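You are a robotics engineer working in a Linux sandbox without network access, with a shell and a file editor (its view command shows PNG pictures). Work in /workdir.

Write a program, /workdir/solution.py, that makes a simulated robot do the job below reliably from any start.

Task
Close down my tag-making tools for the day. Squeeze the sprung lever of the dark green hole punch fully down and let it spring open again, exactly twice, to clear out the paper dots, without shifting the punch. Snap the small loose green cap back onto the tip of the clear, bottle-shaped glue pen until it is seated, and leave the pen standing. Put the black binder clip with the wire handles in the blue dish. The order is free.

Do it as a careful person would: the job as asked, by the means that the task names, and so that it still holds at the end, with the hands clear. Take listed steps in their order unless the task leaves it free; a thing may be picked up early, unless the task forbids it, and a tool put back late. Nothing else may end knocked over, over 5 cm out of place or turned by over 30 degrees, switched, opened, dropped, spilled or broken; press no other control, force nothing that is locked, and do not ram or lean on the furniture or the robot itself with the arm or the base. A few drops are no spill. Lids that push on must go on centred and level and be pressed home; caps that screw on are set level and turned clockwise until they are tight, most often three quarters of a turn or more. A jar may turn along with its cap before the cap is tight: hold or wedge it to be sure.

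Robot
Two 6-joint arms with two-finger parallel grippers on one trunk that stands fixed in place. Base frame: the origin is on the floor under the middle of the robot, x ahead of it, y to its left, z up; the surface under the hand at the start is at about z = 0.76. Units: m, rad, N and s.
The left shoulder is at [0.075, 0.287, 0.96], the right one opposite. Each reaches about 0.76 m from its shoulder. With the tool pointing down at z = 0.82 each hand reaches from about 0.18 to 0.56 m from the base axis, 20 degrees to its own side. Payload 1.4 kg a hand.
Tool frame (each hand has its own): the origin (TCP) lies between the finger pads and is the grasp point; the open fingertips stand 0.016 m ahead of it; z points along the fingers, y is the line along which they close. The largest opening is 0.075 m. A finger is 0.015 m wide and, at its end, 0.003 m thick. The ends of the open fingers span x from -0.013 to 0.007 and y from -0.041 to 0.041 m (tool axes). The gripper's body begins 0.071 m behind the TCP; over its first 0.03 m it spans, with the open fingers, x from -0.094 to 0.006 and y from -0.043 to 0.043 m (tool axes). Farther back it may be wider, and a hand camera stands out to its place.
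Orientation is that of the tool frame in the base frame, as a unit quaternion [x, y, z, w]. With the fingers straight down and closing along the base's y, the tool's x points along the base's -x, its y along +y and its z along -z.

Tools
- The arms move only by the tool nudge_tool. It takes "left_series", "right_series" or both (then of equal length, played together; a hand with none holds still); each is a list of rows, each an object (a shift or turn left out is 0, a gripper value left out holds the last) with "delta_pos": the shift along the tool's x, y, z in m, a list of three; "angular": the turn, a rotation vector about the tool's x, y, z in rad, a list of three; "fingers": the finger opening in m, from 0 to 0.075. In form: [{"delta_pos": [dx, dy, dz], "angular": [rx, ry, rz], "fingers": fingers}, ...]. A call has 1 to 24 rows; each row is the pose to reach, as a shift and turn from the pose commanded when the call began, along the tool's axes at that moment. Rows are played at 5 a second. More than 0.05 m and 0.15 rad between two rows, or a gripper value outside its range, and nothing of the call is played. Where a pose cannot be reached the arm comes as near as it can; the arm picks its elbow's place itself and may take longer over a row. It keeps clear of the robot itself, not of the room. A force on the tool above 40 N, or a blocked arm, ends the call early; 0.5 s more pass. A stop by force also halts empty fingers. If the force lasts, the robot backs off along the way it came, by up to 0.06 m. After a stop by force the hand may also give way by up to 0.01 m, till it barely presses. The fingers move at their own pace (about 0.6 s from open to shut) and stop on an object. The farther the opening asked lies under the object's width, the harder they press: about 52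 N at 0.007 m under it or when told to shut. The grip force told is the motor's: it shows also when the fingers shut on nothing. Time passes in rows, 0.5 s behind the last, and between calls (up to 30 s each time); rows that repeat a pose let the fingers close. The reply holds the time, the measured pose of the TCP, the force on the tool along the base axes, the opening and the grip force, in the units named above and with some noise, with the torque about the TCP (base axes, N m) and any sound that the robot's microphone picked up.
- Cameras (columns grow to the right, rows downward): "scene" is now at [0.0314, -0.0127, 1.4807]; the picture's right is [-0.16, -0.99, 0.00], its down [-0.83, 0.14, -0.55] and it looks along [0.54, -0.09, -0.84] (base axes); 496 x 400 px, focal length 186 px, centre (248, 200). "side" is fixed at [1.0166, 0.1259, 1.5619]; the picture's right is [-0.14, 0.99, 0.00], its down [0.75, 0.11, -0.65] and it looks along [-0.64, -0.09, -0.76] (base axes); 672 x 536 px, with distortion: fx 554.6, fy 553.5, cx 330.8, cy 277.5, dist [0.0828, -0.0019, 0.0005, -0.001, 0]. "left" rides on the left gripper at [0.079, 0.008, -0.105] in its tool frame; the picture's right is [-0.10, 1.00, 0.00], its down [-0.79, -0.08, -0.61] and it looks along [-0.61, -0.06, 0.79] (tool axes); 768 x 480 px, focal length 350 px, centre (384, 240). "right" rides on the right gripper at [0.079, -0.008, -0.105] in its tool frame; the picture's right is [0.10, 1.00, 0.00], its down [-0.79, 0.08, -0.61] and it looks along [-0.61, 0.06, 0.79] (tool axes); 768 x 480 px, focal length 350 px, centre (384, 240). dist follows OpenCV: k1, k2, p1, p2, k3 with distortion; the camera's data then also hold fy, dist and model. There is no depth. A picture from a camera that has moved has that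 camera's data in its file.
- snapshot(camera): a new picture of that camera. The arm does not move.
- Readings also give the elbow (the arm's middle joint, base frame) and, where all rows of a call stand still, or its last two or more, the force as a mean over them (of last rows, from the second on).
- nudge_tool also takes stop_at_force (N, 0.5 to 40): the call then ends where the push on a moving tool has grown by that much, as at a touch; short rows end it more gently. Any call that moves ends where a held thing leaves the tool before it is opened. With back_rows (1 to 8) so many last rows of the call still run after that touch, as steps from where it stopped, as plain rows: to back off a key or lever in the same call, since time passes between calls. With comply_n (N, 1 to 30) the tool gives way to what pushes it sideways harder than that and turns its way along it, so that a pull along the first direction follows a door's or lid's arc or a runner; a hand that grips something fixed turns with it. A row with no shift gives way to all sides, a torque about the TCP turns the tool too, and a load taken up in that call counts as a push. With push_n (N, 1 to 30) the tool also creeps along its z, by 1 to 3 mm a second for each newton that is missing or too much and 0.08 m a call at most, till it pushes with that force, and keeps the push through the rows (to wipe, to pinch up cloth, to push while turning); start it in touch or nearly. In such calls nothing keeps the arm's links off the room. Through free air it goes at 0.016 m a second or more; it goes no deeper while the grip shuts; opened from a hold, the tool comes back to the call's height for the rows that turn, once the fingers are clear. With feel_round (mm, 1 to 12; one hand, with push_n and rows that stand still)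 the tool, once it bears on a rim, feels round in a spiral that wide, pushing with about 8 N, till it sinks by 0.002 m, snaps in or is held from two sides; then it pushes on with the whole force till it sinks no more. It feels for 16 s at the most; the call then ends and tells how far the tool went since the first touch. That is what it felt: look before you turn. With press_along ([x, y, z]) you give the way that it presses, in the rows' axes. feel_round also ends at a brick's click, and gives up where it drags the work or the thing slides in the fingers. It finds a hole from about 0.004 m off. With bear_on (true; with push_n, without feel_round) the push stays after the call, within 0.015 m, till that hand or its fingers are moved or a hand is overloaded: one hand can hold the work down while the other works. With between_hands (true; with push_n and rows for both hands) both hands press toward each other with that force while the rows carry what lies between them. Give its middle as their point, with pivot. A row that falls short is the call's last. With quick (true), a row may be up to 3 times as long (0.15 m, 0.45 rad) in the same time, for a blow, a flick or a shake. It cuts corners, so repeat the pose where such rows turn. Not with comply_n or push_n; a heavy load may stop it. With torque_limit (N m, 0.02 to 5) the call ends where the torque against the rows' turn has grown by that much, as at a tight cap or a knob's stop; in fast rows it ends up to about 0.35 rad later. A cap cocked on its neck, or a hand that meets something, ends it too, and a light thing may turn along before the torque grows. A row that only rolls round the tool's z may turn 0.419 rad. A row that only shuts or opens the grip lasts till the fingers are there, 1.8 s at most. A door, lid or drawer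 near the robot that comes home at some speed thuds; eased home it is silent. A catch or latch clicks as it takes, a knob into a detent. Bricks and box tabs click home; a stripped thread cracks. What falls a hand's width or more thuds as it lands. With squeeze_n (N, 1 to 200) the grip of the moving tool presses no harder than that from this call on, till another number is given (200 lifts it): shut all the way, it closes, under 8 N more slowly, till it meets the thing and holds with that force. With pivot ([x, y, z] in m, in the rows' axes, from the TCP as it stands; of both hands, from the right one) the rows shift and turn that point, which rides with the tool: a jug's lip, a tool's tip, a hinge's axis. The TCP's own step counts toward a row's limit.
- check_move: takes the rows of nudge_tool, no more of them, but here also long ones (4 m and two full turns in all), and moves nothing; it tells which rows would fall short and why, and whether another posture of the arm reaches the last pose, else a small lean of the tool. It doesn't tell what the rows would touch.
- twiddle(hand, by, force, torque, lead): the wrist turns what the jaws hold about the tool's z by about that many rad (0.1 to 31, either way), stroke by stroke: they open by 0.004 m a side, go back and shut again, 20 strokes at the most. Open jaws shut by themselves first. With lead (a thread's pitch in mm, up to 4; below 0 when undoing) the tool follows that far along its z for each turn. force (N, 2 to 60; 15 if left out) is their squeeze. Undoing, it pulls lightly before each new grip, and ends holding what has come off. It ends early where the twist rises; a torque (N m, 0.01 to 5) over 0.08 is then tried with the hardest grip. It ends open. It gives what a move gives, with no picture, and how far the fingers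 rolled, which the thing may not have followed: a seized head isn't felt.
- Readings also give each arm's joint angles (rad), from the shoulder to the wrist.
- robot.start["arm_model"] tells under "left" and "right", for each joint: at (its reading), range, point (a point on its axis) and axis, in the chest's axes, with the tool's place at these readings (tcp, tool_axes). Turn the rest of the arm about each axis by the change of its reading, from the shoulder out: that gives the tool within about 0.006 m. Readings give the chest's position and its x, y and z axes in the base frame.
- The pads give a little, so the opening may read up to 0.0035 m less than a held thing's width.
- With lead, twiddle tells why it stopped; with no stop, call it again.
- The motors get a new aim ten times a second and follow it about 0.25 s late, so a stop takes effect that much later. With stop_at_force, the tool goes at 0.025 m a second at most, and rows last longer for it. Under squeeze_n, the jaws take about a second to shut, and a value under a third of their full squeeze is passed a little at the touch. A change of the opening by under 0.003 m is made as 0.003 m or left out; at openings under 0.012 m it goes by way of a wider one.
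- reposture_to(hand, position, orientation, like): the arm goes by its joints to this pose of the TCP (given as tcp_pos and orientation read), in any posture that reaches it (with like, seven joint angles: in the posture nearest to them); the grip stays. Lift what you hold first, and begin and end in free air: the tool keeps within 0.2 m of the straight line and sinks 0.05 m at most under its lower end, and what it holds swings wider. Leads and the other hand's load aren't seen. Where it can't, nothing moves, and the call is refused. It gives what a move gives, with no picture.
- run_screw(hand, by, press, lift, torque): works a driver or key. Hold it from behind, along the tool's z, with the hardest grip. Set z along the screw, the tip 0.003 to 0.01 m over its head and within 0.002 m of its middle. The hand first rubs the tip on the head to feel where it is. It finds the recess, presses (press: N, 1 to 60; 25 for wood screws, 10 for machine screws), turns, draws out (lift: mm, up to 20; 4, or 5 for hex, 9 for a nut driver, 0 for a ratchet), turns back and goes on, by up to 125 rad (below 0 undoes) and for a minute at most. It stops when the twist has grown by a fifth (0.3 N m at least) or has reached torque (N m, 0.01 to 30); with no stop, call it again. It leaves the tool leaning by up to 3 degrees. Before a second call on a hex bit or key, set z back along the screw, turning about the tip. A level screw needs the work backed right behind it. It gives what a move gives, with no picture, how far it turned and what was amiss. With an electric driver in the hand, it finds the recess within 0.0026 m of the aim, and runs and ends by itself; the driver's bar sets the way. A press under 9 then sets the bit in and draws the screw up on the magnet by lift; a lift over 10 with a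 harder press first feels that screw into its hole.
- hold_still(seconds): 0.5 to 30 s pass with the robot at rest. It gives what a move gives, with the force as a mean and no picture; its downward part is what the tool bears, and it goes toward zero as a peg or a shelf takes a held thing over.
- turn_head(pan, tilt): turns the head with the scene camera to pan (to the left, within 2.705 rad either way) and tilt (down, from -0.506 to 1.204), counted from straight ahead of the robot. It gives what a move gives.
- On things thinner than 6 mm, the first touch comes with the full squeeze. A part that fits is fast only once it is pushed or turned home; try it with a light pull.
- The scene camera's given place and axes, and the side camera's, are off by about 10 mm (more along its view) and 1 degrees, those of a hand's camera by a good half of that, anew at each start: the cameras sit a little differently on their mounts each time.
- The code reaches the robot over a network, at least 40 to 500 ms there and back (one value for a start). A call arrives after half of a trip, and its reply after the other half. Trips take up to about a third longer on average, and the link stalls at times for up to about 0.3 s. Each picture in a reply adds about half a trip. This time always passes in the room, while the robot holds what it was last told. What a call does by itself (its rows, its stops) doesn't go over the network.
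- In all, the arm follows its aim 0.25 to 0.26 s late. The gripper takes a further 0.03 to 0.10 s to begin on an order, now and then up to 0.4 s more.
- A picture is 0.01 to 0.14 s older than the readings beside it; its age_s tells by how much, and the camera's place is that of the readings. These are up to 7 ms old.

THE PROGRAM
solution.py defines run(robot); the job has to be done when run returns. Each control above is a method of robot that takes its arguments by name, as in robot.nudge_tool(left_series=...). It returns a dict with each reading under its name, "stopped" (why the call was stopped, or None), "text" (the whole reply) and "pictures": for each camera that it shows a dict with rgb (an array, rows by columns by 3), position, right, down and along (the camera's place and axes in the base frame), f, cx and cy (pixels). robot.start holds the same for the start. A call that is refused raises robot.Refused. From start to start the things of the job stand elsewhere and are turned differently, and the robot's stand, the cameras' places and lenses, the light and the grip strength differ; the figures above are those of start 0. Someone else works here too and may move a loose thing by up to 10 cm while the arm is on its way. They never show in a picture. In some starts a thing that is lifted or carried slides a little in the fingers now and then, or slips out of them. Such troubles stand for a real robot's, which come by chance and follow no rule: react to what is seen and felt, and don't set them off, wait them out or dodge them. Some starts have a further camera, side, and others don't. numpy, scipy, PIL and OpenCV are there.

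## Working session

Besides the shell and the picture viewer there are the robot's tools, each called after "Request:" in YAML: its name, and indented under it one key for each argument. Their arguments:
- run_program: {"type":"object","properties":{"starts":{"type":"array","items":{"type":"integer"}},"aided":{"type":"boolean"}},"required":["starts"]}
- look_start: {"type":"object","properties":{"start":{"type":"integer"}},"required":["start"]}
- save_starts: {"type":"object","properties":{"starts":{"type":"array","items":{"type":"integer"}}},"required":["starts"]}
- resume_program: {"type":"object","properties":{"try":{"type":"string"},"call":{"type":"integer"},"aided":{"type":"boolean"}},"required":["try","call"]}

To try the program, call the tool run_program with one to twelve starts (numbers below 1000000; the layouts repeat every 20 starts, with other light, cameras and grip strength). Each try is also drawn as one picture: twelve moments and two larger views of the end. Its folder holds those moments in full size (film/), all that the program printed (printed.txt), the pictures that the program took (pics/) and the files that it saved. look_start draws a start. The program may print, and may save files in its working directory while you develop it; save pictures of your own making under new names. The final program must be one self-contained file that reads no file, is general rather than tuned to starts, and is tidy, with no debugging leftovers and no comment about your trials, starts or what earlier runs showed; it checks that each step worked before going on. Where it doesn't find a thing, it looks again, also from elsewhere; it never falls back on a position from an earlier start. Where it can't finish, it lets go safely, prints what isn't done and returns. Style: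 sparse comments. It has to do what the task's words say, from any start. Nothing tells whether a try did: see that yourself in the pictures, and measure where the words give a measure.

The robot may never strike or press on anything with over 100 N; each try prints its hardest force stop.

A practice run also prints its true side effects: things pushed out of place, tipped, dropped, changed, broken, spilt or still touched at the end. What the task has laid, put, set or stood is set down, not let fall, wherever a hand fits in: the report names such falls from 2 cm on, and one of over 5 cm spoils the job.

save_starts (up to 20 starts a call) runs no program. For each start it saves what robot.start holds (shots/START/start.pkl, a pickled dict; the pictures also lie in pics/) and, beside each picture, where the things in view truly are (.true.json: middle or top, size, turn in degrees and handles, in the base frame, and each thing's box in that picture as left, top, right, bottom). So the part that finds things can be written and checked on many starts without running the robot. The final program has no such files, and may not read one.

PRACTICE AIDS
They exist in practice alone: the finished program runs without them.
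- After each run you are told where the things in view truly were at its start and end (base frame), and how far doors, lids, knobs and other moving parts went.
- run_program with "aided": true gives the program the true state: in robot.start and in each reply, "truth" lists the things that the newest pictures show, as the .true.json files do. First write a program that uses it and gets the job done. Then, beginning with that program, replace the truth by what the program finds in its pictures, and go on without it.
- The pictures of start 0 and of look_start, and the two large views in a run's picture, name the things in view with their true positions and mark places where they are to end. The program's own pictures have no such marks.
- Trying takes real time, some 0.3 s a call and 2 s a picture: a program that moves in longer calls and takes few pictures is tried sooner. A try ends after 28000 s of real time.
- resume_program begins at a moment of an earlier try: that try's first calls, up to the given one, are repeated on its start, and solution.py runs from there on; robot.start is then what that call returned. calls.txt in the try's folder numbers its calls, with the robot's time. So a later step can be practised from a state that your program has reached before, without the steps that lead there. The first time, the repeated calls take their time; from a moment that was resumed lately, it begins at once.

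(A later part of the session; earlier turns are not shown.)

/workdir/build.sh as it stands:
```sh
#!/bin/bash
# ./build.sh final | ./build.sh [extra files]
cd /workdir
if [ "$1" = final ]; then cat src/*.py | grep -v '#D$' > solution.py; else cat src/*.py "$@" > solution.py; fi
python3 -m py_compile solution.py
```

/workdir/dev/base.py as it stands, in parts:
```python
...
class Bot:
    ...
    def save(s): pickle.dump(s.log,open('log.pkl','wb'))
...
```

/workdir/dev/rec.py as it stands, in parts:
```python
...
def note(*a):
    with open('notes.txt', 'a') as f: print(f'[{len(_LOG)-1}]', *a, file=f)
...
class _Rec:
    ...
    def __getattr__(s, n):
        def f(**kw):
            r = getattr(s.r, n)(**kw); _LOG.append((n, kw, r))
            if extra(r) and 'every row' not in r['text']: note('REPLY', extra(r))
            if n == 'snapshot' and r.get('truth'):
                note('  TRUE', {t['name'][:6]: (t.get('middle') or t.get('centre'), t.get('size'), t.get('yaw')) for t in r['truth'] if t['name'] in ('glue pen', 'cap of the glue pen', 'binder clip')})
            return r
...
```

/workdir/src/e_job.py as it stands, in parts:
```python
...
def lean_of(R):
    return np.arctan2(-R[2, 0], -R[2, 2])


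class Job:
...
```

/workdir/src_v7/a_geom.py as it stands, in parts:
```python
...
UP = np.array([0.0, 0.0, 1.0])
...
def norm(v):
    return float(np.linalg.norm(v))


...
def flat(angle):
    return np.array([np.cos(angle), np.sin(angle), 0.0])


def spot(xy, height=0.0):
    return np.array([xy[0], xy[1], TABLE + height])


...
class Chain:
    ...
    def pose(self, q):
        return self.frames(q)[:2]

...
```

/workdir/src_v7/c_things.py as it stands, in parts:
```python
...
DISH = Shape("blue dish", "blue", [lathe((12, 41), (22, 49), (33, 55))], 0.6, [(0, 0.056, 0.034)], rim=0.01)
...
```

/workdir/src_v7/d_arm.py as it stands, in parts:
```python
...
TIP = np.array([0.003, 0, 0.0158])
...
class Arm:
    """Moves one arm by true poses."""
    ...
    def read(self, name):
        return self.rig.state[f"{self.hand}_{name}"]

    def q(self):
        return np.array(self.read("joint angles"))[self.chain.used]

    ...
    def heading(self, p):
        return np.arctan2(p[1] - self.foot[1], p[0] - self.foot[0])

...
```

View /workdir/runs/045_start300/film.png

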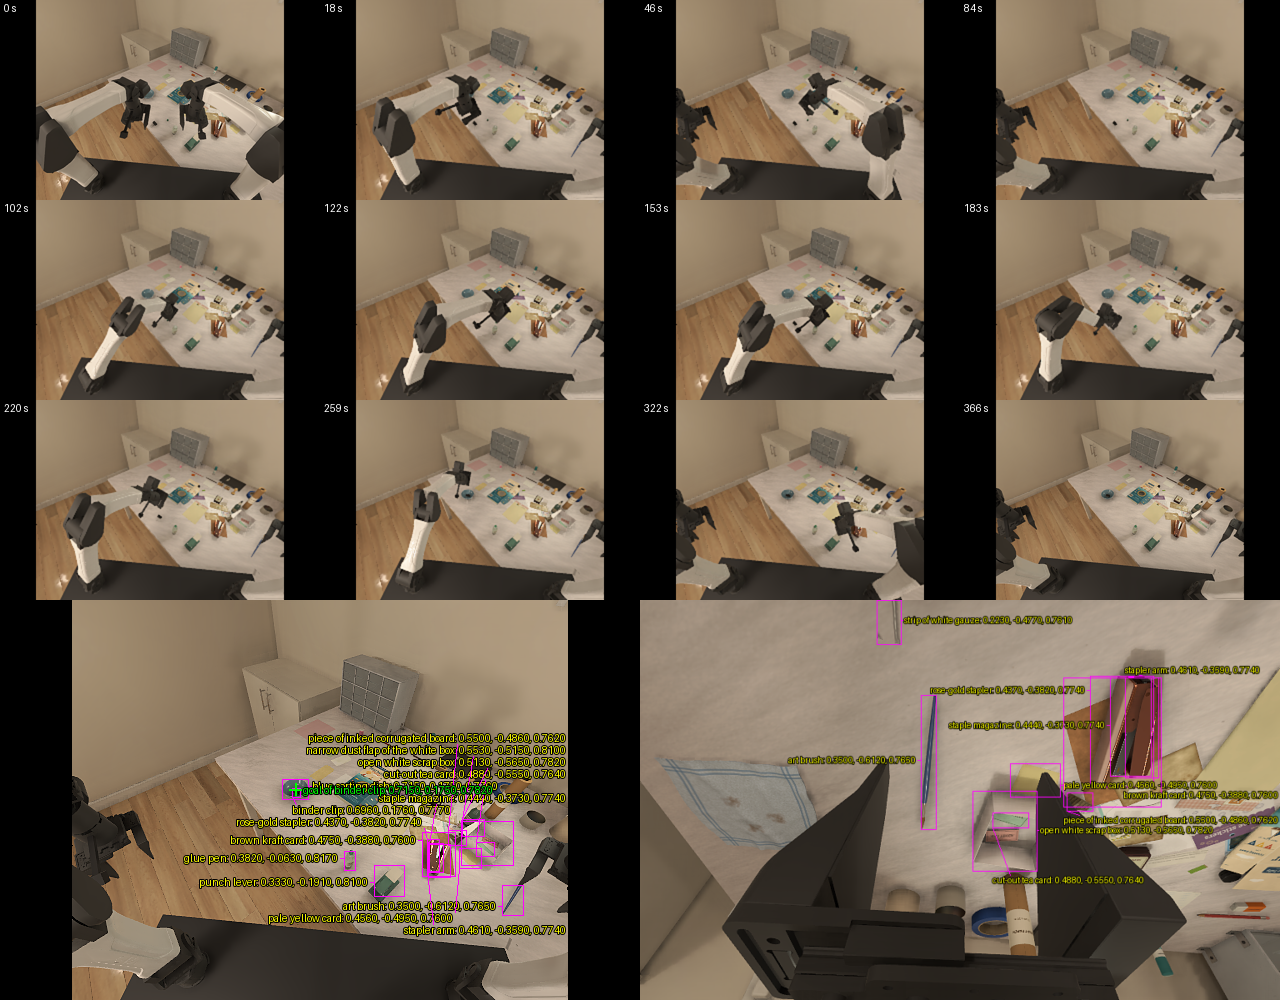

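Request:
run_program:
  starts: [7420,7421,7422,7423,7424,7425,7426,7427,7428,7429]

```text
start 7420: the program ran to its end; ended at 422 s after 265 calls; force stops 0; side effects: none; picture: runs/047_start7420/film.png
truly, at the start (base frame, m): punch lever middle [0.333, -0.191, 0.81], turned to -0.0 degrees (shut 0.0, open 22.0); glue pen middle [0.382, -0.062, 0.817], turned -58.0 degrees; binder clip middle [0.433, 0.09, 0.768], turned 45.0 degrees; blue sorting dish middle [0.722, 0.173, 0.776], turned -109.0 degrees; one-hole punch middle [0.322, -0.18, 0.78], turned -135.0 degrees; cap of the glue pen middle [0.481, -0.014, 0.769], turned -135.0 degrees; stapler arm middle [0.461, -0.359, 0.774], turned to -0.0 degrees (shut 0.0, open 7.0); staple magazine middle [0.444, -0.373, 0.774], turned to -0.0 degrees (shut 0.0, open 4.0); rose-gold stapler middle [0.437, -0.382, 0.774], turned -32.0 degrees; cream hang card with a checked header middle [0.582, -0.235, 0.762], turned -130.0 degrees; brown kraft card middle [0.475, -0.388, 0.76], turned -101.0 degrees; plain white card middle [0.608, -0.244, 0.76], turned -142.0 degrees; aged tan card middle [0.547, -0.356, 0.761], turned -180.0 degrees; blue side tab of the game carton middle [0.662, -0.139, 0.772], turned to -0.0 degrees (shut -5.0, open 150.0); strip of tape backing middle [0.555, -0.381, 0.762], its own corners [[0.557, -0.366, 0.763], [0.546, -0.392, 0.762], [0.552, -0.396, 0.762], [0.564, -0.368, 0.763]], 100% lying open; windmill postage stamp middle [0.658, -0.266, 0.762], turned -131.0 degrees
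truly, at the end (base frame, m): punch lever middle [0.333, -0.191, 0.81], turned to -0.0 degrees (shut 0.0, open 22.0); glue pen middle [0.382, -0.063, 0.817], turned -60.0 degrees; binder clip middle [0.7, 0.181, 0.788], turned 79.0 degrees; blue sorting dish middle [0.735, 0.171, 0.776], turned -109.0 degrees; strip of white gauze middle [0.223, -0.477, 0.761], its own corners [[0.257, -0.412, 0.761], [0.16, -0.521, 0.76], [0.187, -0.544, 0.76], [0.283, -0.434, 0.762]], 96% lying open; art brush middle [0.35, -0.612, 0.765], turned -45.0 degrees; rose-gold stapler middle [0.437, -0.382, 0.774], turned -32.0 degrees; staple magazine middle [0.444, -0.373, 0.774], turned to -0.0 degrees (shut 0.0, open 4.0); pale yellow card middle [0.456, -0.495, 0.76], turned -141.0 degrees; stapler arm middle [0.461, -0.359, 0.774], turned to -0.0 degrees (shut 0.0, open 7.0); brown kraft card middle [0.475, -0.388, 0.76], turned -101.0 degrees; cut-out tea card middle [0.488, -0.555, 0.764], turned -149.0 degrees; open white scrap box middle [0.513, -0.565, 0.782], turned -139.0 degrees; narrow dust flap of the white box middle [0.553, -0.515, 0.81], turned to -0.0 degrees (shut 155.0, open 0.0); piece of inked corrugated board middle [0.55, -0.486, 0.762], turned -135.0 degrees; strip of peeled liner middle [0.546, -0.496, 0.764], turned -152.0 degrees
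truly, parts that move: punch lever turns from 0 (shut) to 22 (open) degrees: -0 at the start, -0 to 22 on the way, -0 at the end; stapler arm turns from 0 (shut) to 7 (open) degrees: -0 at the start, -0 to -0 on the way, -0 at the end; staple magazine turns from 0 (shut) to 4 (open) degrees: -0 at the start, -0 to -0 on the way, -0 at the end; blue side tab of the game carton turns from -5 (shut) to 150 (open) degrees: -0 at the start, -0 to -0 on the way, -0 at the end; narrow dust flap of the white box turns from 155 (shut) to 0 (open) degrees: -0 at the start, -0 to -0 on the way, -0 at the end; barcode flap of the game carton turns from -5 (shut) to 150 (open) degrees: -0 at the start, -0 to -0 on the way, -0 at the end
Not done: putting the clip in the dish (the binder clip is nowhere to be seen).

start 7421: the program ran to its end; ended at 239 s after 176 calls; force stops 0; side effects: none; picture: runs/047_start7421/film.png
truly, at the start (base frame, m): punch lever middle [0.333, -0.12, 0.81], turned to -0.0 degrees (shut 0.0, open 22.0); glue pen middle [0.479, -0.064, 0.817], turned 123.0 degrees; binder clip middle [0.483, 0.199, 0.768], turned 127.0 degrees; blue sorting dish middle [0.547, 0.121, 0.776], turned -53.0 degrees; one-hole punch middle [0.322, -0.11, 0.78], turned -135.0 degrees; staple magazine middle [0.444, -0.302, 0.774], turned to -0.0 degrees (shut 0.0, open 4.0); stapler arm middle [0.461, -0.288, 0.774], turned to -0.0 degrees (shut 0.0, open 7.0); rose-gold stapler middle [0.437, -0.311, 0.774], turned -32.0 degrees; cap of the glue pen middle [0.481, 0.057, 0.769], turned -135.0 degrees; brown kraft card middle [0.475, -0.318, 0.76], turned -101.0 degrees; cream hang card with a checked header middle [0.582, -0.164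, 0.762], turned -130.0 degrees; aged tan card middle [0.547, -0.285, 0.761], turned -180.0 degrees; strip of white gauze middle [0.223, -0.407, 0.761], its own corners [[0.257, -0.341, 0.761], [0.16, -0.45, 0.76], [0.187, -0.473, 0.76], [0.283, -0.363, 0.762]], 96% lying open; plain white card middle [0.608, -0.173, 0.76], turned -142.0 degrees; strip of tape backing middle [0.555, -0.31, 0.762], its own corners [[0.557, -0.296, 0.763], [0.546, -0.321, 0.762], [0.552, -0.326, 0.762], [0.564, -0.298, 0.763]], 100% lying open; pale yellow card middle [0.456, -0.424, 0.76], turned -141.0 degrees
truly, at the end (base frame, m): punch lever middle [0.333, -0.12, 0.81], turned to -0.0 degrees (shut 0.0, open 22.0); glue pen middle [0.479, -0.064, 0.817], turned 123.0 degrees; binder clip middle [0.541, 0.125, 0.772], turned 73.0 degrees; blue sorting dish middle [0.547, 0.121, 0.776], turned -53.0 degrees; strip of white gauze middle [0.223, -0.407, 0.761], its own corners [[0.257, -0.341, 0.761], [0.16, -0.45, 0.76], [0.187, -0.473, 0.76], [0.283, -0.363, 0.762]], 96% lying open; art brush middle [0.35, -0.541, 0.765], turned -45.0 degrees; pale yellow card middle [0.456, -0.424, 0.76], turned -141.0 degrees; rose-gold stapler middle [0.437, -0.311, 0.774], turned -32.0 degrees; cut-out tea card middle [0.488, -0.484, 0.764], turned -149.0 degrees; open white scrap box middle [0.512, -0.495, 0.782], turned -139.0 degrees; staple magazine middle [0.444, -0.302, 0.774], turned to -0.0 degrees (shut 0.0, open 4.0); narrow dust flap of the white box middle [0.553, -0.445, 0.81], turned to -0.0 degrees (shut 155.0, open 0.0); stapler arm middle [0.461, -0.288, 0.774], turned to -0.0 degrees (shut 0.0, open 7.0); cut-out ticket card middle [0.525, -0.524, 0.764], turned -123.0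 degrees; brown kraft card middle [0.475, -0.318, 0.76], turned -101.0 degrees; strip of peeled liner middle [0.545, -0.426, 0.764], turned -152.0 degrees
truly, parts that move: punch lever turns from 0 (shut) to 22 (open) degrees: -0 at the start, -0 to 22 on the way, -0 at the end; staple magazine turns from 0 (shut) to 4 (open) degrees: -0 at the start, -0 to -0 on the way, -0 at the end; stapler arm turns from 0 (shut) to 7 (open) degrees: -0 at the start, -0 to -0 on the way, -0 at the end; narrow dust flap of the white box turns from 155 (shut) to 0 (open) degrees: -0 at the start, -0 to -0 on the way, -0 at the end; blue side tab of the game carton turns from -5 (shut) to 150 (open) degrees: -0 at the start, -0 to -0 on the way, -0 at the end; barcode flap of the game carton turns from -5 (shut) to 150 (open) degrees: -0 at the start, -0 to -0 on the way, -0 at the end

start 7422: the program ran to its end; ended at 253 s after 170 calls; force stops 0; side effects: none; picture: runs/047_start7422/film.png
truly, at the start (base frame, m): punch lever middle [0.297, -0.156, 0.81], turned to -0.0 degrees (shut 0.0, open 22.0); glue pen middle [0.387, 0.057, 0.817], turned -159.0 degrees; binder clip middle [0.5, 0.138, 0.768], turned 18.0 degrees; blue sorting dish middle [0.615, 0.086, 0.776], turned 20.0 degrees; one-hole punch middle [0.286, -0.145, 0.78], turned -135.0 degrees; cap of the glue pen middle [0.445, 0.021, 0.769], turned -135.0 degrees; stapler arm middle [0.426, -0.324, 0.774], turned to -0.0 degrees (shut 0.0, open 7.0); staple magazine middle [0.408, -0.337, 0.774], turned to -0.0 degrees (shut 0.0, open 4.0); rose-gold stapler middle [0.402, -0.347, 0.774], turned -32.0 degrees; cream hang card with a checked header middle [0.547, -0.199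, 0.762], turned -130.0 degrees; brown kraft card middle [0.439, -0.353, 0.76], turned -101.0 degrees; plain white card middle [0.573, -0.209, 0.76], turned -142.0 degrees; aged tan card middle [0.512, -0.32, 0.761], turned -180.0 degrees; strip of tape backing middle [0.52, -0.346, 0.762], its own corners [[0.522, -0.331, 0.763], [0.51, -0.357, 0.762], [0.517, -0.361, 0.762], [0.528, -0.333, 0.763]], 100% lying open; blue side tab of the game carton middle [0.626, -0.104, 0.772], turned to -0.0 degrees (shut -5.0, open 150.0); windmill postage stamp middle [0.622, -0.23, 0.762], turned -131.0 degrees
truly, at the end (base frame, m): punch lever middle [0.297, -0.155, 0.81], turned to -0.0 degrees (shut 0.0, open 22.0); glue pen middle [0.385, 0.057, 0.817], turned -158.0 degrees; binder clip middle [0.608, 0.09, 0.772], turned 69.0 degrees; blue sorting dish middle [0.615, 0.087, 0.776], turned 20.0 degrees; art brush middle [0.315, -0.576, 0.765], turned -45.0 degrees; pale yellow card middle [0.421, -0.46, 0.76], turned -141.0 degrees; rose-gold stapler middle [0.402, -0.347, 0.774], turned -32.0 degrees; staple magazine middle [0.408, -0.337, 0.774], turned to -0.0 degrees (shut 0.0, open 4.0); cut-out tea card middle [0.452, -0.519, 0.764], turned -149.0 degrees; stapler arm middle [0.426, -0.324, 0.774], turned to -0.0 degrees (shut 0.0, open 7.0); open white scrap box middle [0.477, -0.53, 0.782], turned -139.0 degrees; brown kraft card middle [0.439, -0.353, 0.76], turned -101.0 degrees; narrow dust flap of the white box middle [0.518, -0.48, 0.81], turned to -0.0 degrees (shut 155.0, open 0.0); cut-out ticket card middle [0.49, -0.56, 0.764], turned -123.0 degrees; strip of peeled liner middle [0.51, -0.461, 0.764], turned -152.0 degrees; piece of inked corrugated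 board middle [0.515, -0.451, 0.762], turned -135.0 degrees
truly, parts that move: punch lever turns from 0 (shut) to 22 (open) degrees: -0 at the start, -0 to 22 on the way, -0 at the end; stapler arm turns from 0 (shut) to 7 (open) degrees: -0 at the start, -0 to -0 on the way, -0 at the end; staple magazine turns from 0 (shut) to 4 (open) degrees: -0 at the start, -0 to -0 on the way, -0 at the end; blue side tab of the game carton turns from -5 (shut) to 150 (open) degrees: -0 at the start, -0 to -0 on the way, -0 at the end; narrow dust flap of the white box turns from 155 (shut) to 0 (open) degrees: -0 at the start, -0 to -0 on the way, -0 at the end; barcode flap of the game carton turns from -5 (shut) to 150 (open) degrees: -0 at the start, -0 to -0 on the way, -0 at the end

start 7423: the program ran to its end; ended at 262 s after 176 calls; force stops 0; side effects: none; picture: runs/047_start7423/film.png
truly, at the start (base frame, m): punch lever middle [0.262, -0.191, 0.81], turned to -0.0 degrees (shut 0.0, open 22.0); glue pen middle [0.438, -0.061, 0.817], turned -107.0 degrees; binder clip middle [0.351, 0.071, 0.768], turned -72.0 degrees; blue sorting dish middle [0.535, 0.25, 0.776], turned -57.0 degrees; one-hole punch middle [0.251, -0.18, 0.78], turned -135.0 degrees; cap of the glue pen middle [0.41, -0.014, 0.769], turned -135.0 degrees; stapler arm middle [0.39, -0.359, 0.774], turned to -0.0 degrees (shut 0.0, open 7.0); staple magazine middle [0.373, -0.373, 0.774], turned to -0.0 degrees (shut 0.0, open 4.0); cream hang card with a checked header middle [0.511, -0.235, 0.762], turned -130.0 degrees; rose-gold stapler middle [0.366, -0.382, 0.774], turned -32.0 degrees; plain white card middle [0.538, -0.244, 0.76], turned -142.0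 degrees; brown kraft card middle [0.404, -0.388, 0.76], turned -101.0 degrees; aged tan card middle [0.477, -0.356, 0.761], turned -180.0 degrees; blue side tab of the game carton middle [0.591, -0.14, 0.772], turned to -0.0 degrees (shut -5.0, open 150.0); strip of tape backing middle [0.485, -0.381, 0.762], its own corners [[0.486, -0.366, 0.763], [0.475, -0.392, 0.762], [0.482, -0.396, 0.762], [0.493, -0.368, 0.763]], 100% lying open; windmill postage stamp middle [0.587, -0.266, 0.762], turned -131.0 degrees
truly, at the end (base frame, m): punch lever middle [0.262, -0.191, 0.81], turned to -0.0 degrees (shut 0.0, open 22.0); glue pen middle [0.439, -0.064, 0.817], turned -106.0 degrees; binder clip middle [0.538, 0.248, 0.772], turned -95.0 degrees; blue sorting dish middle [0.535, 0.25, 0.776], turned -57.0 degrees; rose-gold stapler middle [0.366, -0.382, 0.774], turned -32.0 degrees; art brush middle [0.279, -0.612, 0.765], turned -45.0 degrees; pale yellow card middle [0.385, -0.495, 0.76], turned -141.0 degrees; staple magazine middle [0.373, -0.373, 0.774], turned to -0.0 degrees (shut 0.0, open 4.0); stapler arm middle [0.39, -0.359, 0.774], turned to -0.0 degrees (shut 0.0, open 7.0); cut-out tea card middle [0.417, -0.555, 0.764], turned -149.0 degrees; brown kraft card middle [0.404, -0.388, 0.76], turned -101.0 degrees; narrow dust flap of the white box middle [0.482, -0.515, 0.81], turned to -0.0 degrees (shut 155.0, open 0.0); open white scrap box middle [0.442, -0.565, 0.782], turned -139.0 degrees; piece of inked corrugated board middle [0.479, -0.486, 0.762], turned -135.0 degrees; strip of peeled liner middle [0.475, -0.496, 0.764], turned -152.0 degrees; cut-out ticket card middle [0.455, -0.595, 0.764], turned -123.0 degrees
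truly, parts that move: punch lever turns from 0 (shut) to 22 (open) degrees: -0 at the start, -0 to 22 on the way, -0 at the end; stapler arm turns from 0 (shut) to 7 (open) degrees: -0 at the start, -0 to -0 on the way, -0 at the end; staple magazine turns from 0 (shut) to 4 (open) degrees: -0 at the start, -0 to -0 on the way, -0 at the end; blue side tab of the game carton turns from -5 (shut) to 150 (open) degrees: -0 at the start, -0 to -0 on the way, -0 at the end; narrow dust flap of the white box turns from 155 (shut) to 0 (open) degrees: -0 at the start, -0 to -0 on the way, -0 at the end; barcode flap of the game carton turns from -5 (shut) to 150 (open) degrees: -0 at the start, -0 to -0 on the way, -0 at the end

start 7424: the program ran to its end; ended at 247 s after 174 calls; force stops 0; side effects: none; picture: runs/047_start7424/film.png
truly, at the start (base frame, m): punch lever middle [0.333, -0.12, 0.81], turned to -0.0 degrees (shut 0.0, open 22.0); glue pen middle [0.413, -0.072, 0.817], turned -169.0 degrees; binder clip middle [0.589, 0.025, 0.768], turned -161.0 degrees; blue sorting dish middle [0.642, 0.354, 0.776], turned 28.0 degrees; one-hole punch middle [0.322, -0.11, 0.78], turned -135.0 degrees; staple magazine middle [0.444, -0.302, 0.774], turned to -0.0 degrees (shut 0.0, open 4.0); stapler arm middle [0.461, -0.288, 0.774], turned to -0.0 degrees (shut 0.0, open 7.0); rose-gold stapler middle [0.437, -0.311, 0.774], turned -32.0 degrees; cap of the glue pen middle [0.481, 0.057, 0.769], turned -135.0 degrees; brown kraft card middle [0.475, -0.318, 0.76], turned -101.0 degrees; strip of white gauze middle [0.223, -0.407, 0.761], its own corners [[0.257, -0.341, 0.761], [0.16, -0.45, 0.76], [0.187, -0.473, 0.76], [0.283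, -0.363, 0.762]], 96% lying open; cream hang card with a checked header middle [0.582, -0.164, 0.762], turned -130.0 degrees; aged tan card middle [0.547, -0.285, 0.761], turned -180.0 degrees; strip of tape backing middle [0.555, -0.31, 0.762], its own corners [[0.557, -0.296, 0.763], [0.546, -0.321, 0.762], [0.552, -0.326, 0.762], [0.564, -0.298, 0.763]], 100% lying open; plain white card middle [0.608, -0.173, 0.76], turned -142.0 degrees; pale yellow card middle [0.456, -0.424, 0.76], turned -141.0 degrees
truly, at the end (base frame, m): punch lever middle [0.334, -0.119, 0.81], turned to -0.0 degrees (shut 0.0, open 22.0); glue pen middle [0.413, -0.072, 0.817], turned -169.0 degrees; binder clip middle [0.648, 0.353, 0.772], turned -85.0 degrees; blue sorting dish middle [0.642, 0.354, 0.776], turned 28.0 degrees; strip of white gauze middle [0.223, -0.407, 0.761], its own corners [[0.257, -0.341, 0.761], [0.16, -0.45, 0.76], [0.187, -0.473, 0.76], [0.283, -0.363, 0.762]], 96% lying open; art brush middle [0.35, -0.541, 0.765], turned -45.0 degrees; pale yellow card middle [0.456, -0.424, 0.76], turned -141.0 degrees; rose-gold stapler middle [0.437, -0.311, 0.774], turned -32.0 degrees; cut-out tea card middle [0.488, -0.484, 0.764], turned -149.0 degrees; staple magazine middle [0.444, -0.302, 0.774], turned to -0.0 degrees (shut 0.0, open 4.0); open white scrap box middle [0.513, -0.495, 0.782], turned -139.0 degrees; stapler arm middle [0.461, -0.288, 0.774], turned to -0.0 degrees (shut 0.0, open 7.0); narrow dust flap of the white box middle [0.553, -0.444, 0.81], turned to -0.0 degrees (shut 155.0, open 0.0); brown kraft card middle [0.475, -0.318, 0.76], turned -101.0 degrees; cut-out ticket card middle [0.525, -0.524, 0.764], turned -123.0 degrees; strip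 of peeled liner middle [0.546, -0.426, 0.764], turned -152.0 degrees
truly, parts that move: punch lever turns from 0 (shut) to 22 (open) degrees: -0 at the start, -0 to 22 on the way, -0 at the end; staple magazine turns from 0 (shut) to 4 (open) degrees: -0 at the start, -0 to -0 on the way, -0 at the end; stapler arm turns from 0 (shut) to 7 (open) degrees: -0 at the start, -0 to -0 on the way, -0 at the end; narrow dust flap of the white box turns from 155 (shut) to 0 (open) degrees: -0 at the start, -0 to -0 on the way, -0 at the end; blue side tab of the game carton turns from -5 (shut) to 150 (open) degrees: -0 at the start, -0 to -0 on the way, -0 at the end; barcode flap of the game carton turns from -5 (shut) to 150 (open) degrees: -0 at the start, -0 to -0 on the way, -0 at the end

start 7425: the program ran to its end; ended at 317 s after 177 calls; force stops 0; side effects: none; picture: runs/047_start7425/film.png
truly, at the start (base frame, m): punch lever middle [0.297, -0.156, 0.81], turned to -0.0 degrees (shut 0.0, open 22.0); glue pen middle [0.313, -0.044, 0.817], turned -104.0 degrees; binder clip middle [0.467, 0.087, 0.768], turned 22.0 degrees; blue sorting dish middle [0.641, 0.234, 0.776], turned 15.0 degrees; one-hole punch middle [0.286, -0.145, 0.78], turned -135.0 degrees; cap of the glue pen middle [0.445, 0.021, 0.769], turned -135.0 degrees; stapler arm middle [0.426, -0.324, 0.774], turned to -0.0 degrees (shut 0.0, open 7.0); staple magazine middle [0.408, -0.338, 0.774], turned to -0.0 degrees (shut 0.0, open 4.0); rose-gold stapler middle [0.402, -0.347, 0.774], turned -32.0 degrees; cream hang card with a checked header middle [0.547, -0.199, 0.762], turned -130.0 degrees; brown kraft card middle [0.439, -0.353, 0.76],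 turned -101.0 degrees; plain white card middle [0.573, -0.209, 0.76], turned -142.0 degrees; aged tan card middle [0.512, -0.32, 0.761], turned -180.0 degrees; blue side tab of the game carton middle [0.626, -0.104, 0.772], turned to -0.0 degrees (shut -5.0, open 150.0); strip of tape backing middle [0.52, -0.346, 0.762], its own corners [[0.522, -0.331, 0.763], [0.51, -0.357, 0.762], [0.517, -0.361, 0.762], [0.528, -0.333, 0.763]], 100% lying open; windmill postage stamp middle [0.622, -0.23, 0.762], turned -131.0 degrees
truly, at the end (base frame, m): punch lever middle [0.298, -0.155, 0.81], turned to -0.0 degrees (shut 0.0, open 22.0); glue pen middle [0.313, -0.044, 0.817], turned -104.0 degrees; binder clip middle [0.633, 0.235, 0.772], turned 83.0 degrees; blue sorting dish middle [0.641, 0.234, 0.776], turned 15.0 degrees; art brush middle [0.315, -0.576, 0.765], turned -45.0 degrees; pale yellow card middle [0.421, -0.46, 0.76], turned -141.0 degrees; rose-gold stapler middle [0.402, -0.347, 0.774], turned -32.0 degrees; staple magazine middle [0.408, -0.338, 0.774], turned to -0.0 degrees (shut 0.0, open 4.0); cut-out tea card middle [0.452, -0.519, 0.764], turned -149.0 degrees; stapler arm middle [0.426, -0.324, 0.774], turned to -0.0 degrees (shut 0.0, open 7.0); open white scrap box middle [0.477, -0.53, 0.782], turned -139.0 degrees; brown kraft card middle [0.439, -0.353, 0.76], turned -101.0 degrees; narrow dust flap of the white box middle [0.518, -0.48, 0.81], turned to -0.0 degrees (shut 155.0, open 0.0); cut-out ticket card middle [0.49, -0.56, 0.764], turned -123.0 degrees; strip of peeled liner middle [0.51, -0.461, 0.764], turned -152.0 degrees; piece of inked corrugated board middle [0.515, -0.451, 0.762], turned -135.0 degrees
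truly, parts that move: punch lever turns from 0 (shut) to 22 (open) degrees: -0 at the start, -0 to 22 on the way, -0 at the end; stapler arm turns from 0 (shut) to 7 (open) degrees: -0 at the start, -0 to -0 on the way, -0 at the end; staple magazine turns from 0 (shut) to 4 (open) degrees: -0 at the start, -0 to -0 on the way, -0 at the end; blue side tab of the game carton turns from -5 (shut) to 150 (open) degrees: -0 at the start, -0 to -0 on the way, -0 at the end; narrow dust flap of the white box turns from 155 (shut) to 0 (open) degrees: -0 at the start, -0 to -0 on the way, -0 at the end; barcode flap of the game carton turns from -5 (shut) to 150 (open) degrees: -0 at the start, -0 to -0 on the way, -0 at the end

start 7426: the program ran to its end; ended at 381 s after 196 calls; force stops 0; side effects: none; picture: runs/047_start7426/film.png
truly, at the start (base frame, m): punch lever middle [0.262, -0.191, 0.81], turned to -0.0 degrees (shut 0.0, open 22.0); glue pen middle [0.342, 0.013, 0.817], turned 3.0 degrees; binder clip middle [0.357, 0.117, 0.768], turned 119.0 degrees; blue sorting dish middle [0.651, 0.216, 0.776], turned 72.0 degrees; one-hole punch middle [0.251, -0.18, 0.78], turned -135.0 degrees; cap of the glue pen middle [0.41, -0.014, 0.769], turned -135.0 degrees; cream hang card with a checked header middle [0.511, -0.235, 0.762], turned -130.0 degrees; stapler arm middle [0.39, -0.359, 0.774], turned to -0.0 degrees (shut 0.0, open 7.0); staple magazine middle [0.373, -0.373, 0.774], turned to -0.0 degrees (shut 0.0, open 4.0); plain white card middle [0.538, -0.244, 0.76], turned -142.0 degrees; rose-gold stapler middle [0.366, -0.382, 0.774], turned -32.0 degrees; blue side tab of the game carton middle [0.591, -0.14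, 0.772], turned to -0.0 degrees (shut -5.0, open 150.0); brown kraft card middle [0.404, -0.388, 0.76], turned -101.0 degrees; aged tan card middle [0.477, -0.356, 0.761], turned -180.0 degrees; windmill postage stamp middle [0.587, -0.266, 0.762], turned -131.0 degrees; strip of tape backing middle [0.485, -0.381, 0.762], its own corners [[0.486, -0.366, 0.763], [0.475, -0.392, 0.762], [0.482, -0.396, 0.762], [0.493, -0.368, 0.763]], 100% lying open
truly, at the end (base frame, m): punch lever middle [0.262, -0.191, 0.81], turned to -0.0 degrees (shut 0.0, open 22.0); glue pen middle [0.342, 0.013, 0.817], turned 3.0 degrees; binder clip middle [0.645, 0.219, 0.772], turned 82.0 degrees; blue sorting dish middle [0.651, 0.216, 0.776], turned 72.0 degrees; rose-gold stapler middle [0.366, -0.382, 0.774], turned -32.0 degrees; pale yellow card middle [0.385, -0.495, 0.76], turned -141.0 degrees; art brush middle [0.279, -0.612, 0.765], turned -45.0 degrees; staple magazine middle [0.373, -0.373, 0.774], turned to -0.0 degrees (shut 0.0, open 4.0); stapler arm middle [0.39, -0.359, 0.774], turned to -0.0 degrees (shut 0.0, open 7.0); cut-out tea card middle [0.417, -0.555, 0.764], turned -149.0 degrees; brown kraft card middle [0.404, -0.388, 0.76], turned -101.0 degrees; narrow dust flap of the white box middle [0.482, -0.515, 0.81], turned to -0.0 degrees (shut 155.0, open 0.0); open white scrap box middle [0.442, -0.565, 0.782], turned -139.0 degrees; piece of inked corrugated board middle [0.479, -0.486, 0.762], turned -135.0 degrees; strip of peeled liner middle [0.475, -0.496, 0.764], turned -152.0 degrees; cut-out ticket card middle [0.455, -0.595, 0.764], turned -123.0 degrees
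truly, parts that move: punch lever turns from 0 (shut) to 22 (open) degrees: -0 at the start, -0 to 22 on the way, -0 at the end; stapler arm turns from 0 (shut) to 7 (open) degrees: -0 at the start, -0 to -0 on the way, -0 at the end; staple magazine turns from 0 (shut) to 4 (open) degrees: -0 at the start, -0 to -0 on the way, -0 at the end; blue side tab of the game carton turns from -5 (shut) to 150 (open) degrees: -0 at the start, -0 to -0 on the way, -0 at the end; narrow dust flap of the white box turns from 155 (shut) to 0 (open) degrees: -0 at the start, -0 to -0 on the way, -0 at the end; barcode flap of the game carton turns from -5 (shut) to 150 (open) degrees: -0 at the start, -0 to -0 on the way, -0 at the end

start 7427: the program ran to its end; ended at 317 s after 197 calls; force stops 0; side effects: none; picture: runs/047_start7427/film.png
truly, at the start (base frame, m): punch lever middle [0.297, -0.156, 0.81], turned to -0.0 degrees (shut 0.0, open 22.0); glue pen middle [0.463, -0.035, 0.817], turned 15.0 degrees; binder clip middle [0.538, 0.12, 0.768], turned 128.0 degrees; blue sorting dish middle [0.66, 0.204, 0.776], turned -37.0 degrees; one-hole punch middle [0.286, -0.145, 0.78], turned -135.0 degrees; cap of the glue pen middle [0.445, 0.021, 0.769], turned -135.0 degrees; stapler arm middle [0.426, -0.324, 0.774], turned to -0.0 degrees (shut 0.0, open 7.0); staple magazine middle [0.408, -0.337, 0.774], turned to -0.0 degrees (shut 0.0, open 4.0); rose-gold stapler middle [0.402, -0.347, 0.774], turned -32.0 degrees; cream hang card with a checked header middle [0.547, -0.199, 0.762], turned -130.0 degrees; brown kraft card middle [0.439, -0.353, 0.76], turned -101.0 degrees; aged tan card middle [0.512, -0.32, 0.761], turned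 -180.0 degrees; plain white card middle [0.573, -0.209, 0.76], turned -142.0 degrees; strip of tape backing middle [0.52, -0.346, 0.762], its own corners [[0.522, -0.331, 0.763], [0.51, -0.357, 0.762], [0.517, -0.361, 0.762], [0.528, -0.333, 0.763]], 100% lying open
truly, at the end (base frame, m): punch lever middle [0.298, -0.155, 0.81], turned to -0.0 degrees (shut 0.0, open 22.0); glue pen middle [0.467, -0.036, 0.817], turned 14.0 degrees; binder clip middle [0.652, 0.205, 0.774], turned 82.0 degrees; blue sorting dish middle [0.66, 0.204, 0.776], turned -37.0 degrees; art brush middle [0.315, -0.576, 0.765], turned -45.0 degrees; pale yellow card middle [0.421, -0.46, 0.76], turned -141.0 degrees; rose-gold stapler middle [0.402, -0.347, 0.774], turned -32.0 degrees; staple magazine middle [0.408, -0.337, 0.774], turned to -0.0 degrees (shut 0.0, open 4.0); cut-out tea card middle [0.452, -0.519, 0.764], turned -149.0 degrees; open white scrap box middle [0.477, -0.53, 0.782], turned -139.0 degrees; stapler arm middle [0.426, -0.324, 0.774], turned to -0.0 degrees (shut 0.0, open 7.0); narrow dust flap of the white box middle [0.518, -0.48, 0.81], turned to -0.0 degrees (shut 155.0, open 0.0); brown kraft card middle [0.439, -0.353, 0.76], turned -101.0 degrees; cut-out ticket card middle [0.49, -0.56, 0.764], turned -123.0 degrees; strip of peeled liner middle [0.51, -0.461, 0.764], turned -152.0 degrees; piece of inked corrugated board middle [0.515, -0.451, 0.762], turned -135.0 degrees
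truly, parts that move: punch lever turns from 0 (shut) to 22 (open) degrees: -0 at the start, -0 to 22 on the way, -0 at the end; stapler arm turns from 0 (shut) to 7 (open) degrees: -0 at the start, -0 to -0 on the way, -0 at the end; staple magazine turns from 0 (shut) to 4 (open) degrees: -0 at the start, -0 to -0 on the way, -0 at the end; narrow dust flap of the white box turns from 155 (shut) to 0 (open) degrees: -0 at the start, -0 to -0 on the way, -0 at the end; barcode flap of the game carton turns from -5 (shut) to 150 (open) degrees: -0 at the start, -0 to -0 on the way, -0 at the end; blue side tab of the game carton turns from -5 (shut) to 150 (open) degrees: -0 at the start, -0 to -0 on the way, -0 at the end

start 7428: the program ran to its end; ended at 277 s after 180 calls; force stops 0; side effects: none; picture: runs/047_start7428/film.png
truly, at the start (base frame, m): punch lever middle [0.333, -0.191, 0.81], turned to -0.0 degrees (shut 0.0, open 22.0); glue pen middle [0.545, -0.042, 0.817], turned 165.0 degrees; binder clip middle [0.482, 0.156, 0.768], turned 96.0 degrees; blue sorting dish middle [0.629, 0.198, 0.776], turned 54.0 degrees; one-hole punch middle [0.322, -0.18, 0.78], turned -135.0 degrees; cap of the glue pen middle [0.481, -0.014, 0.769], turned -135.0 degrees; stapler arm middle [0.461, -0.359, 0.774], turned to -0.0 degrees (shut 0.0, open 7.0); staple magazine middle [0.444, -0.373, 0.774], turned to -0.0 degrees (shut 0.0, open 4.0); rose-gold stapler middle [0.437, -0.382, 0.774], turned -32.0 degrees; cream hang card with a checked header middle [0.582, -0.235, 0.762], turned -130.0 degrees; brown kraft card middle [0.475, -0.388, 0.76], turned -101.0 degrees; plain white card middle [0.608, -0.244, 0.76], turned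 -142.0 degrees
truly, at the end (base frame, m): punch lever middle [0.333, -0.191, 0.81], turned to -0.0 degrees (shut 0.0, open 22.0); glue pen middle [0.547, -0.043, 0.817], turned 164.0 degrees; binder clip middle [0.62, 0.199, 0.774], turned 80.0 degrees; blue sorting dish middle [0.629, 0.198, 0.776], turned 54.0 degrees; strip of white gauze middle [0.223, -0.477, 0.761], its own corners [[0.257, -0.412, 0.761], [0.16, -0.521, 0.76], [0.187, -0.544, 0.76], [0.283, -0.434, 0.762]], 96% lying open; art brush middle [0.35, -0.612, 0.765], turned -45.0 degrees; rose-gold stapler middle [0.437, -0.382, 0.774], turned -32.0 degrees; pale yellow card middle [0.456, -0.495, 0.76], turned -141.0 degrees; staple magazine middle [0.444, -0.373, 0.774], turned to -0.0 degrees (shut 0.0, open 4.0); stapler arm middle [0.461, -0.359, 0.774], turned to -0.0 degrees (shut 0.0, open 7.0); brown kraft card middle [0.475, -0.388, 0.76], turned -101.0 degrees; cut-out tea card middle [0.488, -0.555, 0.764], turned -149.0 degrees; open white scrap box middle [0.512, -0.565, 0.782], turned -139.0 degrees; narrow dust flap of the white box middle [0.553, -0.515, 0.81], turned to -0.0 degrees (shut 155.0, open 0.0); piece of inked corrugated board middle [0.55, -0.486, 0.762], turned -135.0 degrees; strip of peeled liner middle [0.545, -0.497, 0.764], turned -152.0 degrees
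truly, parts that move: punch lever turns from 0 (shut) to 22 (open) degrees: -0 at the start, -0 to 22 on the way, -0 at the end; stapler arm turns from 0 (shut) to 7 (open) degrees: -0 at the start, -0 to -0 on the way, -0 at the end; staple magazine turns from 0 (shut) to 4 (open) degrees: -0 at the start, -0 to -0 on the way, -0 at the end; narrow dust flap of the white box turns from 155 (shut) to 0 (open) degrees: -0 at the start, -0 to -0 on the way, -0 at the end; barcode flap of the game carton turns from -5 (shut) to 150 (open) degrees: -0 at the start, -0 to -0 on the way, -0 at the end; blue side tab of the game carton turns from -5 (shut) to 150 (open) degrees: -0 at the start, -0 to -0 on the way, -0 at the end

start 7429: the program ran to its end; ended at 237 s after 171 calls; force stops 0; side effects: none; picture: runs/047_start7429/film.png
truly, at the start (base frame, m): punch lever middle [0.333, -0.191, 0.81], turned to -0.0 degrees (shut 0.0, open 22.0); glue pen middle [0.351, 0.012, 0.817], turned -33.0 degrees; binder clip middle [0.591, 0.062, 0.768], turned 40.0 degrees; blue sorting dish middle [0.639, 0.205, 0.776], turned 36.0 degrees; rose-gold stapler middle [0.437, -0.382, 0.774], turned -32.0 degrees; staple magazine middle [0.444, -0.373, 0.774], turned to -0.0 degrees (shut 0.0, open 4.0); art brush middle [0.35, -0.612, 0.765], turned -45.0 degrees; pale yellow card middle [0.456, -0.495, 0.76], turned -141.0 degrees; stapler arm middle [0.461, -0.359, 0.774], turned to -0.0 degrees (shut 0.0, open 7.0); brown kraft card middle [0.475, -0.388, 0.76], turned -101.0 degrees; cut-out tea card middle [0.488, -0.555, 0.764], turned -149.0 degrees; narrow dust flap of the white box middle [0.553, -0.515, 0.81], turned to -0.0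 degrees (shut 155.0, open 0.0); open white scrap box middle [0.513, -0.565, 0.782], turned -139.0 degrees; cap of the glue pen middle [0.481, -0.014, 0.769], turned -135.0 degrees; one-hole punch middle [0.322, -0.18, 0.78], turned -135.0 degrees; piece of inked corrugated board middle [0.55, -0.486, 0.762], turned -135.0 degrees
truly, at the end (base frame, m): punch lever middle [0.333, -0.191, 0.81], turned to -0.0 degrees (shut 0.0, open 22.0); glue pen middle [0.352, 0.013, 0.817], turned -29.0 degrees; binder clip middle [0.631, 0.208, 0.774], turned 80.0 degrees; blue sorting dish middle [0.639, 0.205, 0.776], turned 36.0 degrees; strip of white gauze middle [0.223, -0.477, 0.761], its own corners [[0.257, -0.412, 0.761], [0.16, -0.521, 0.76], [0.187, -0.544, 0.76], [0.283, -0.434, 0.762]], 96% lying open; art brush middle [0.35, -0.612, 0.765], turned -45.0 degrees; rose-gold stapler middle [0.437, -0.382, 0.774], turned -32.0 degrees; pale yellow card middle [0.456, -0.495, 0.76], turned -141.0 degrees; staple magazine middle [0.444, -0.373, 0.774], turned to -0.0 degrees (shut 0.0, open 4.0); stapler arm middle [0.461, -0.359, 0.774], turned to -0.0 degrees (shut 0.0, open 7.0); brown kraft card middle [0.475, -0.388, 0.76], turned -101.0 degrees; cut-out tea card middle [0.488, -0.555, 0.764], turned -149.0 degrees; open white scrap box middle [0.513, -0.565, 0.782], turned -139.0 degrees; narrow dust flap of the white box middle [0.553, -0.515, 0.81], turned to -0.0 degrees (shut 155.0, open 0.0); piece of inked corrugated board middle [0.55, -0.486, 0.762], turned -135.0 degrees; strip of peeled liner middle [0.546, -0.496, 0.764], turned -152.0 degrees
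truly, parts that move: punch lever turns from 0 (shut) to 22 (open) degrees: -0 at the start, -0 to 22 on the way, -0 at the end; staple magazine turns from 0 (shut) to 4 (open) degrees: -0 at the start, -0 to -0 on the way, -0 at the end; stapler arm turns from 0 (shut) to 7 (open) degrees: -0 at the start, -0 to -0 on the way, -0 at the end; narrow dust flap of the white box turns from 155 (shut) to 0 (open) degrees: -0 at the start, -0 to -0 on the way, -0 at the end; barcode flap of the game carton turns from -5 (shut) to 150 (open) degrees: -0 at the start, -0 to -0 on the way, -0 at the end; blue side tab of the game carton turns from -5 (shut) to 150 (open) degrees: -0 at the start, -0 to -0 on the way, -0 at the end
```

```bash
cd /workdir && cp solution.py final_b.py; ls runs/047_start7420/pics/*.png | xargs -n1 basename | tr '\n' ' '; python3 - <<'E'
import glob
from PIL import Image, ImageDraw
pics=[p for p in sorted(glob.glob('runs/047_start7420/pics/*.png')) if not p.split('/')[-1].startswith('000')][23:35]
W,H=480,300
s=Image.new('RGB',(W*4,H*3))
for j,f in enumerate(pics):
    t=Image.open(f).convert('RGB').crop((144,60,624,360)); ImageDraw.Draw(t).text((2,2),f.split('/')[-1],fill=(255,255,0)); s.paste(t,(j%4*W,j//4*H))
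s.save('v/a.png')
E
```

```text
000_left.png 000_right.png 000_scene.png 000_side.png 004_left.png 006_left.png 009_left.png 011_left.png 013_left.png 016_left.png 019_left.png 021_left.png 025_right.png 028_right.png 030_right.png 033_right.png 035_right.png 038_right.png 040_right.png 043_right.png 050_left.png 055_left.png 057_left.png 059_left.png 073_left.png 085_left.png 090_left.png 117_left.png 122_left.png 126_left.png 129_left.png 143_left.png 148_left.png 154_left.png 156_left.png 159_left.png 161_left.png 163_left.png 166_left.png 168_left.png 170_left.png 172_left.png 175_left.png 177_left.png 179_left.png 183_right.png 185_right.png 187_right.png 189_right.png 191_right.png 194_right.png 196_right.png 198_right.png 202_right.png 205_right.png 207_right.png 230_right.png 255_right.png 259_left.png 261_left.png 264_left.png 266_left.png 268_left.png 270_left.png 272_left.png 275_left.png 277_left.png 279_left.png 281_left.png 283_left.png 285_left.png 289_right.png 291_right.png 293_right.png 295_right.png 297_right.png 299_right.png 302_right.png 304_right.png 
```

View /workdir/v/a.png

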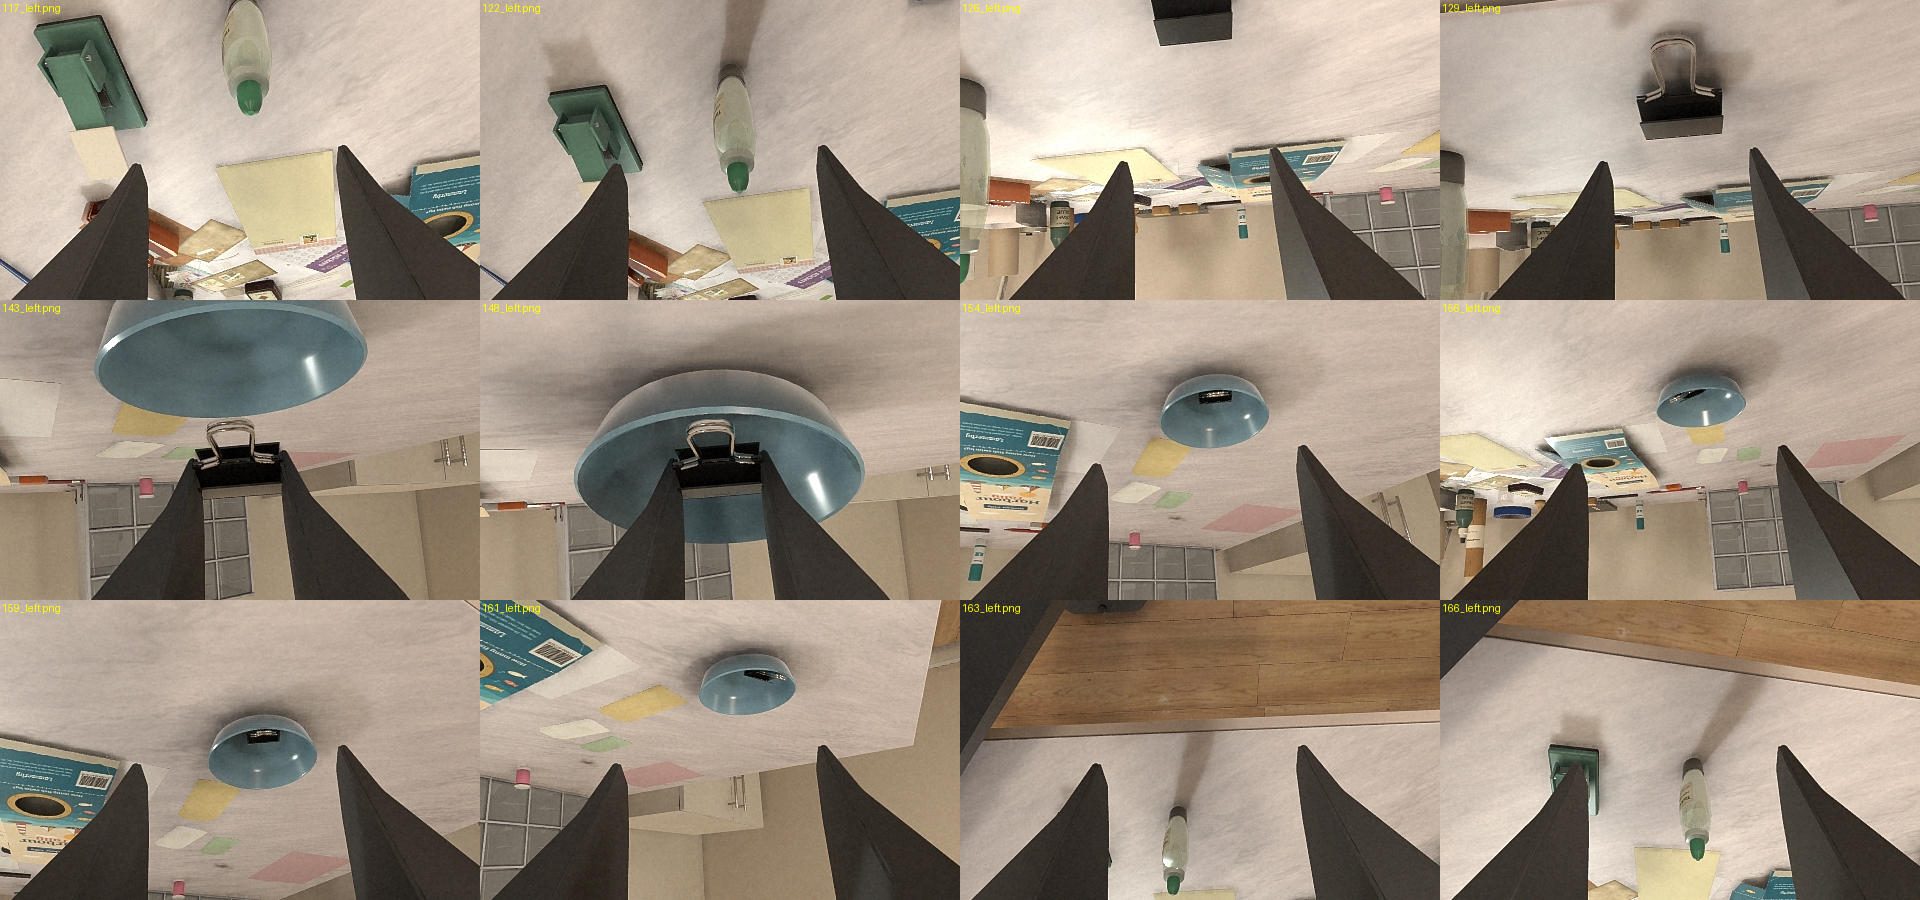

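```bash
cd /workdir && cat dev/shiftonly.py dev/caponly.py; ls dev | tr '\n' ' '; sed -n '/^class Shape/,$p' src/c_things.py | grep -n "DISH\|CLIP" 
```

```text
Job.punched = lambda s: True


Job.clip_stowed = lambda s: True
Job.punched = lambda s: True
aims.py ba.py ba2.py base.py cache.py caponly.py ctl.py drop.py endsheet.py err0.py exp1.py exp2.py exp3.py exp4.py exp5.py exp6.py exp7.py exp8.py exp9.py kfit.py knock.py lever.py lever1.py lever2.py lib.py lint.py moved.py o1 o2 picsheet.py plane.py reach.py rec.py shiftonly.py stiff.py stiff2.py t1.py t10.py t11.py t12.py t13.py t14.py t15.py t16.py t17.py t18.py t19.py t2.py t20.py t21.py t22.py t23.py t24.py t25.py t26.py t27.py t28.py t29.py t3.py t30.py t31.py t32.py t4.py t40.py t41.py t42.py t43.py t44.py t45.py t5.py t50.py t51.py t52.py t53.py t6.py t60.py t61.py t62.py t63.py t7.py t8.py t9.py tips.py truth.py 141:CLIP = Shape("binder clip", "black", [prism(15.7, (-10, 0), (-2, 0), (10.5, 5.5), (7, 13.5), (-9, 16))],
143:DISH = Shape("blue dish", "blue", [lathe((12, 41), (22, 49), (33, 55))], 0.6, [(0, 0.056, 0.034)], rim=0.01)
144:SHAPES = (CAP, LYING_CAP, CAP_ON_PEN, PEN, PUNCH, CLIP, DISH)
```

```bash
cd /workdir && cat > dev/cliponly.py <<'E'


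Job.pen_capped = lambda s: True
Job.punched = lambda s: True
_play = Arm.play
def _traced(arm, aims, fingers=None, **options):
    out = _play(arm, aims, fingers, **options)
    job = _JOB[0]
    if DISH in job.places and norm(arm.pose(TIP)[0] - spot(job.places[DISH])) < 0.12:
        p, R = arm.pose(TIP)
        d = flat(arm.heading(p))
        off = p - spot(job.places[DISH])
        note('   tip', np.round([off @ d * 1000, off @ np.cross(UP, d) * 1000, off[2] * 1000], 1), 'lean', round(lean_of(R), 3), 'w', arm.read('width'), 'F', arm.read('force'), 'lead', ((arm.aim - arm.q()) * 1000).round(0), 'q2', arm.q()[2].round(3))
    return out
Arm.play = _traced
_JOB = []
_init = Job.__init__
def _new(job, robot):
    _JOB.append(job); _init(job, robot)
Job.__init__ = _new
E
sed -i "s/'binder clip')})/'binder clip', 'blue sorting dish')})/" dev/rec.py; ./build.sh dev/rec.py dev/cliponly.py
```

```text
(no output)
```

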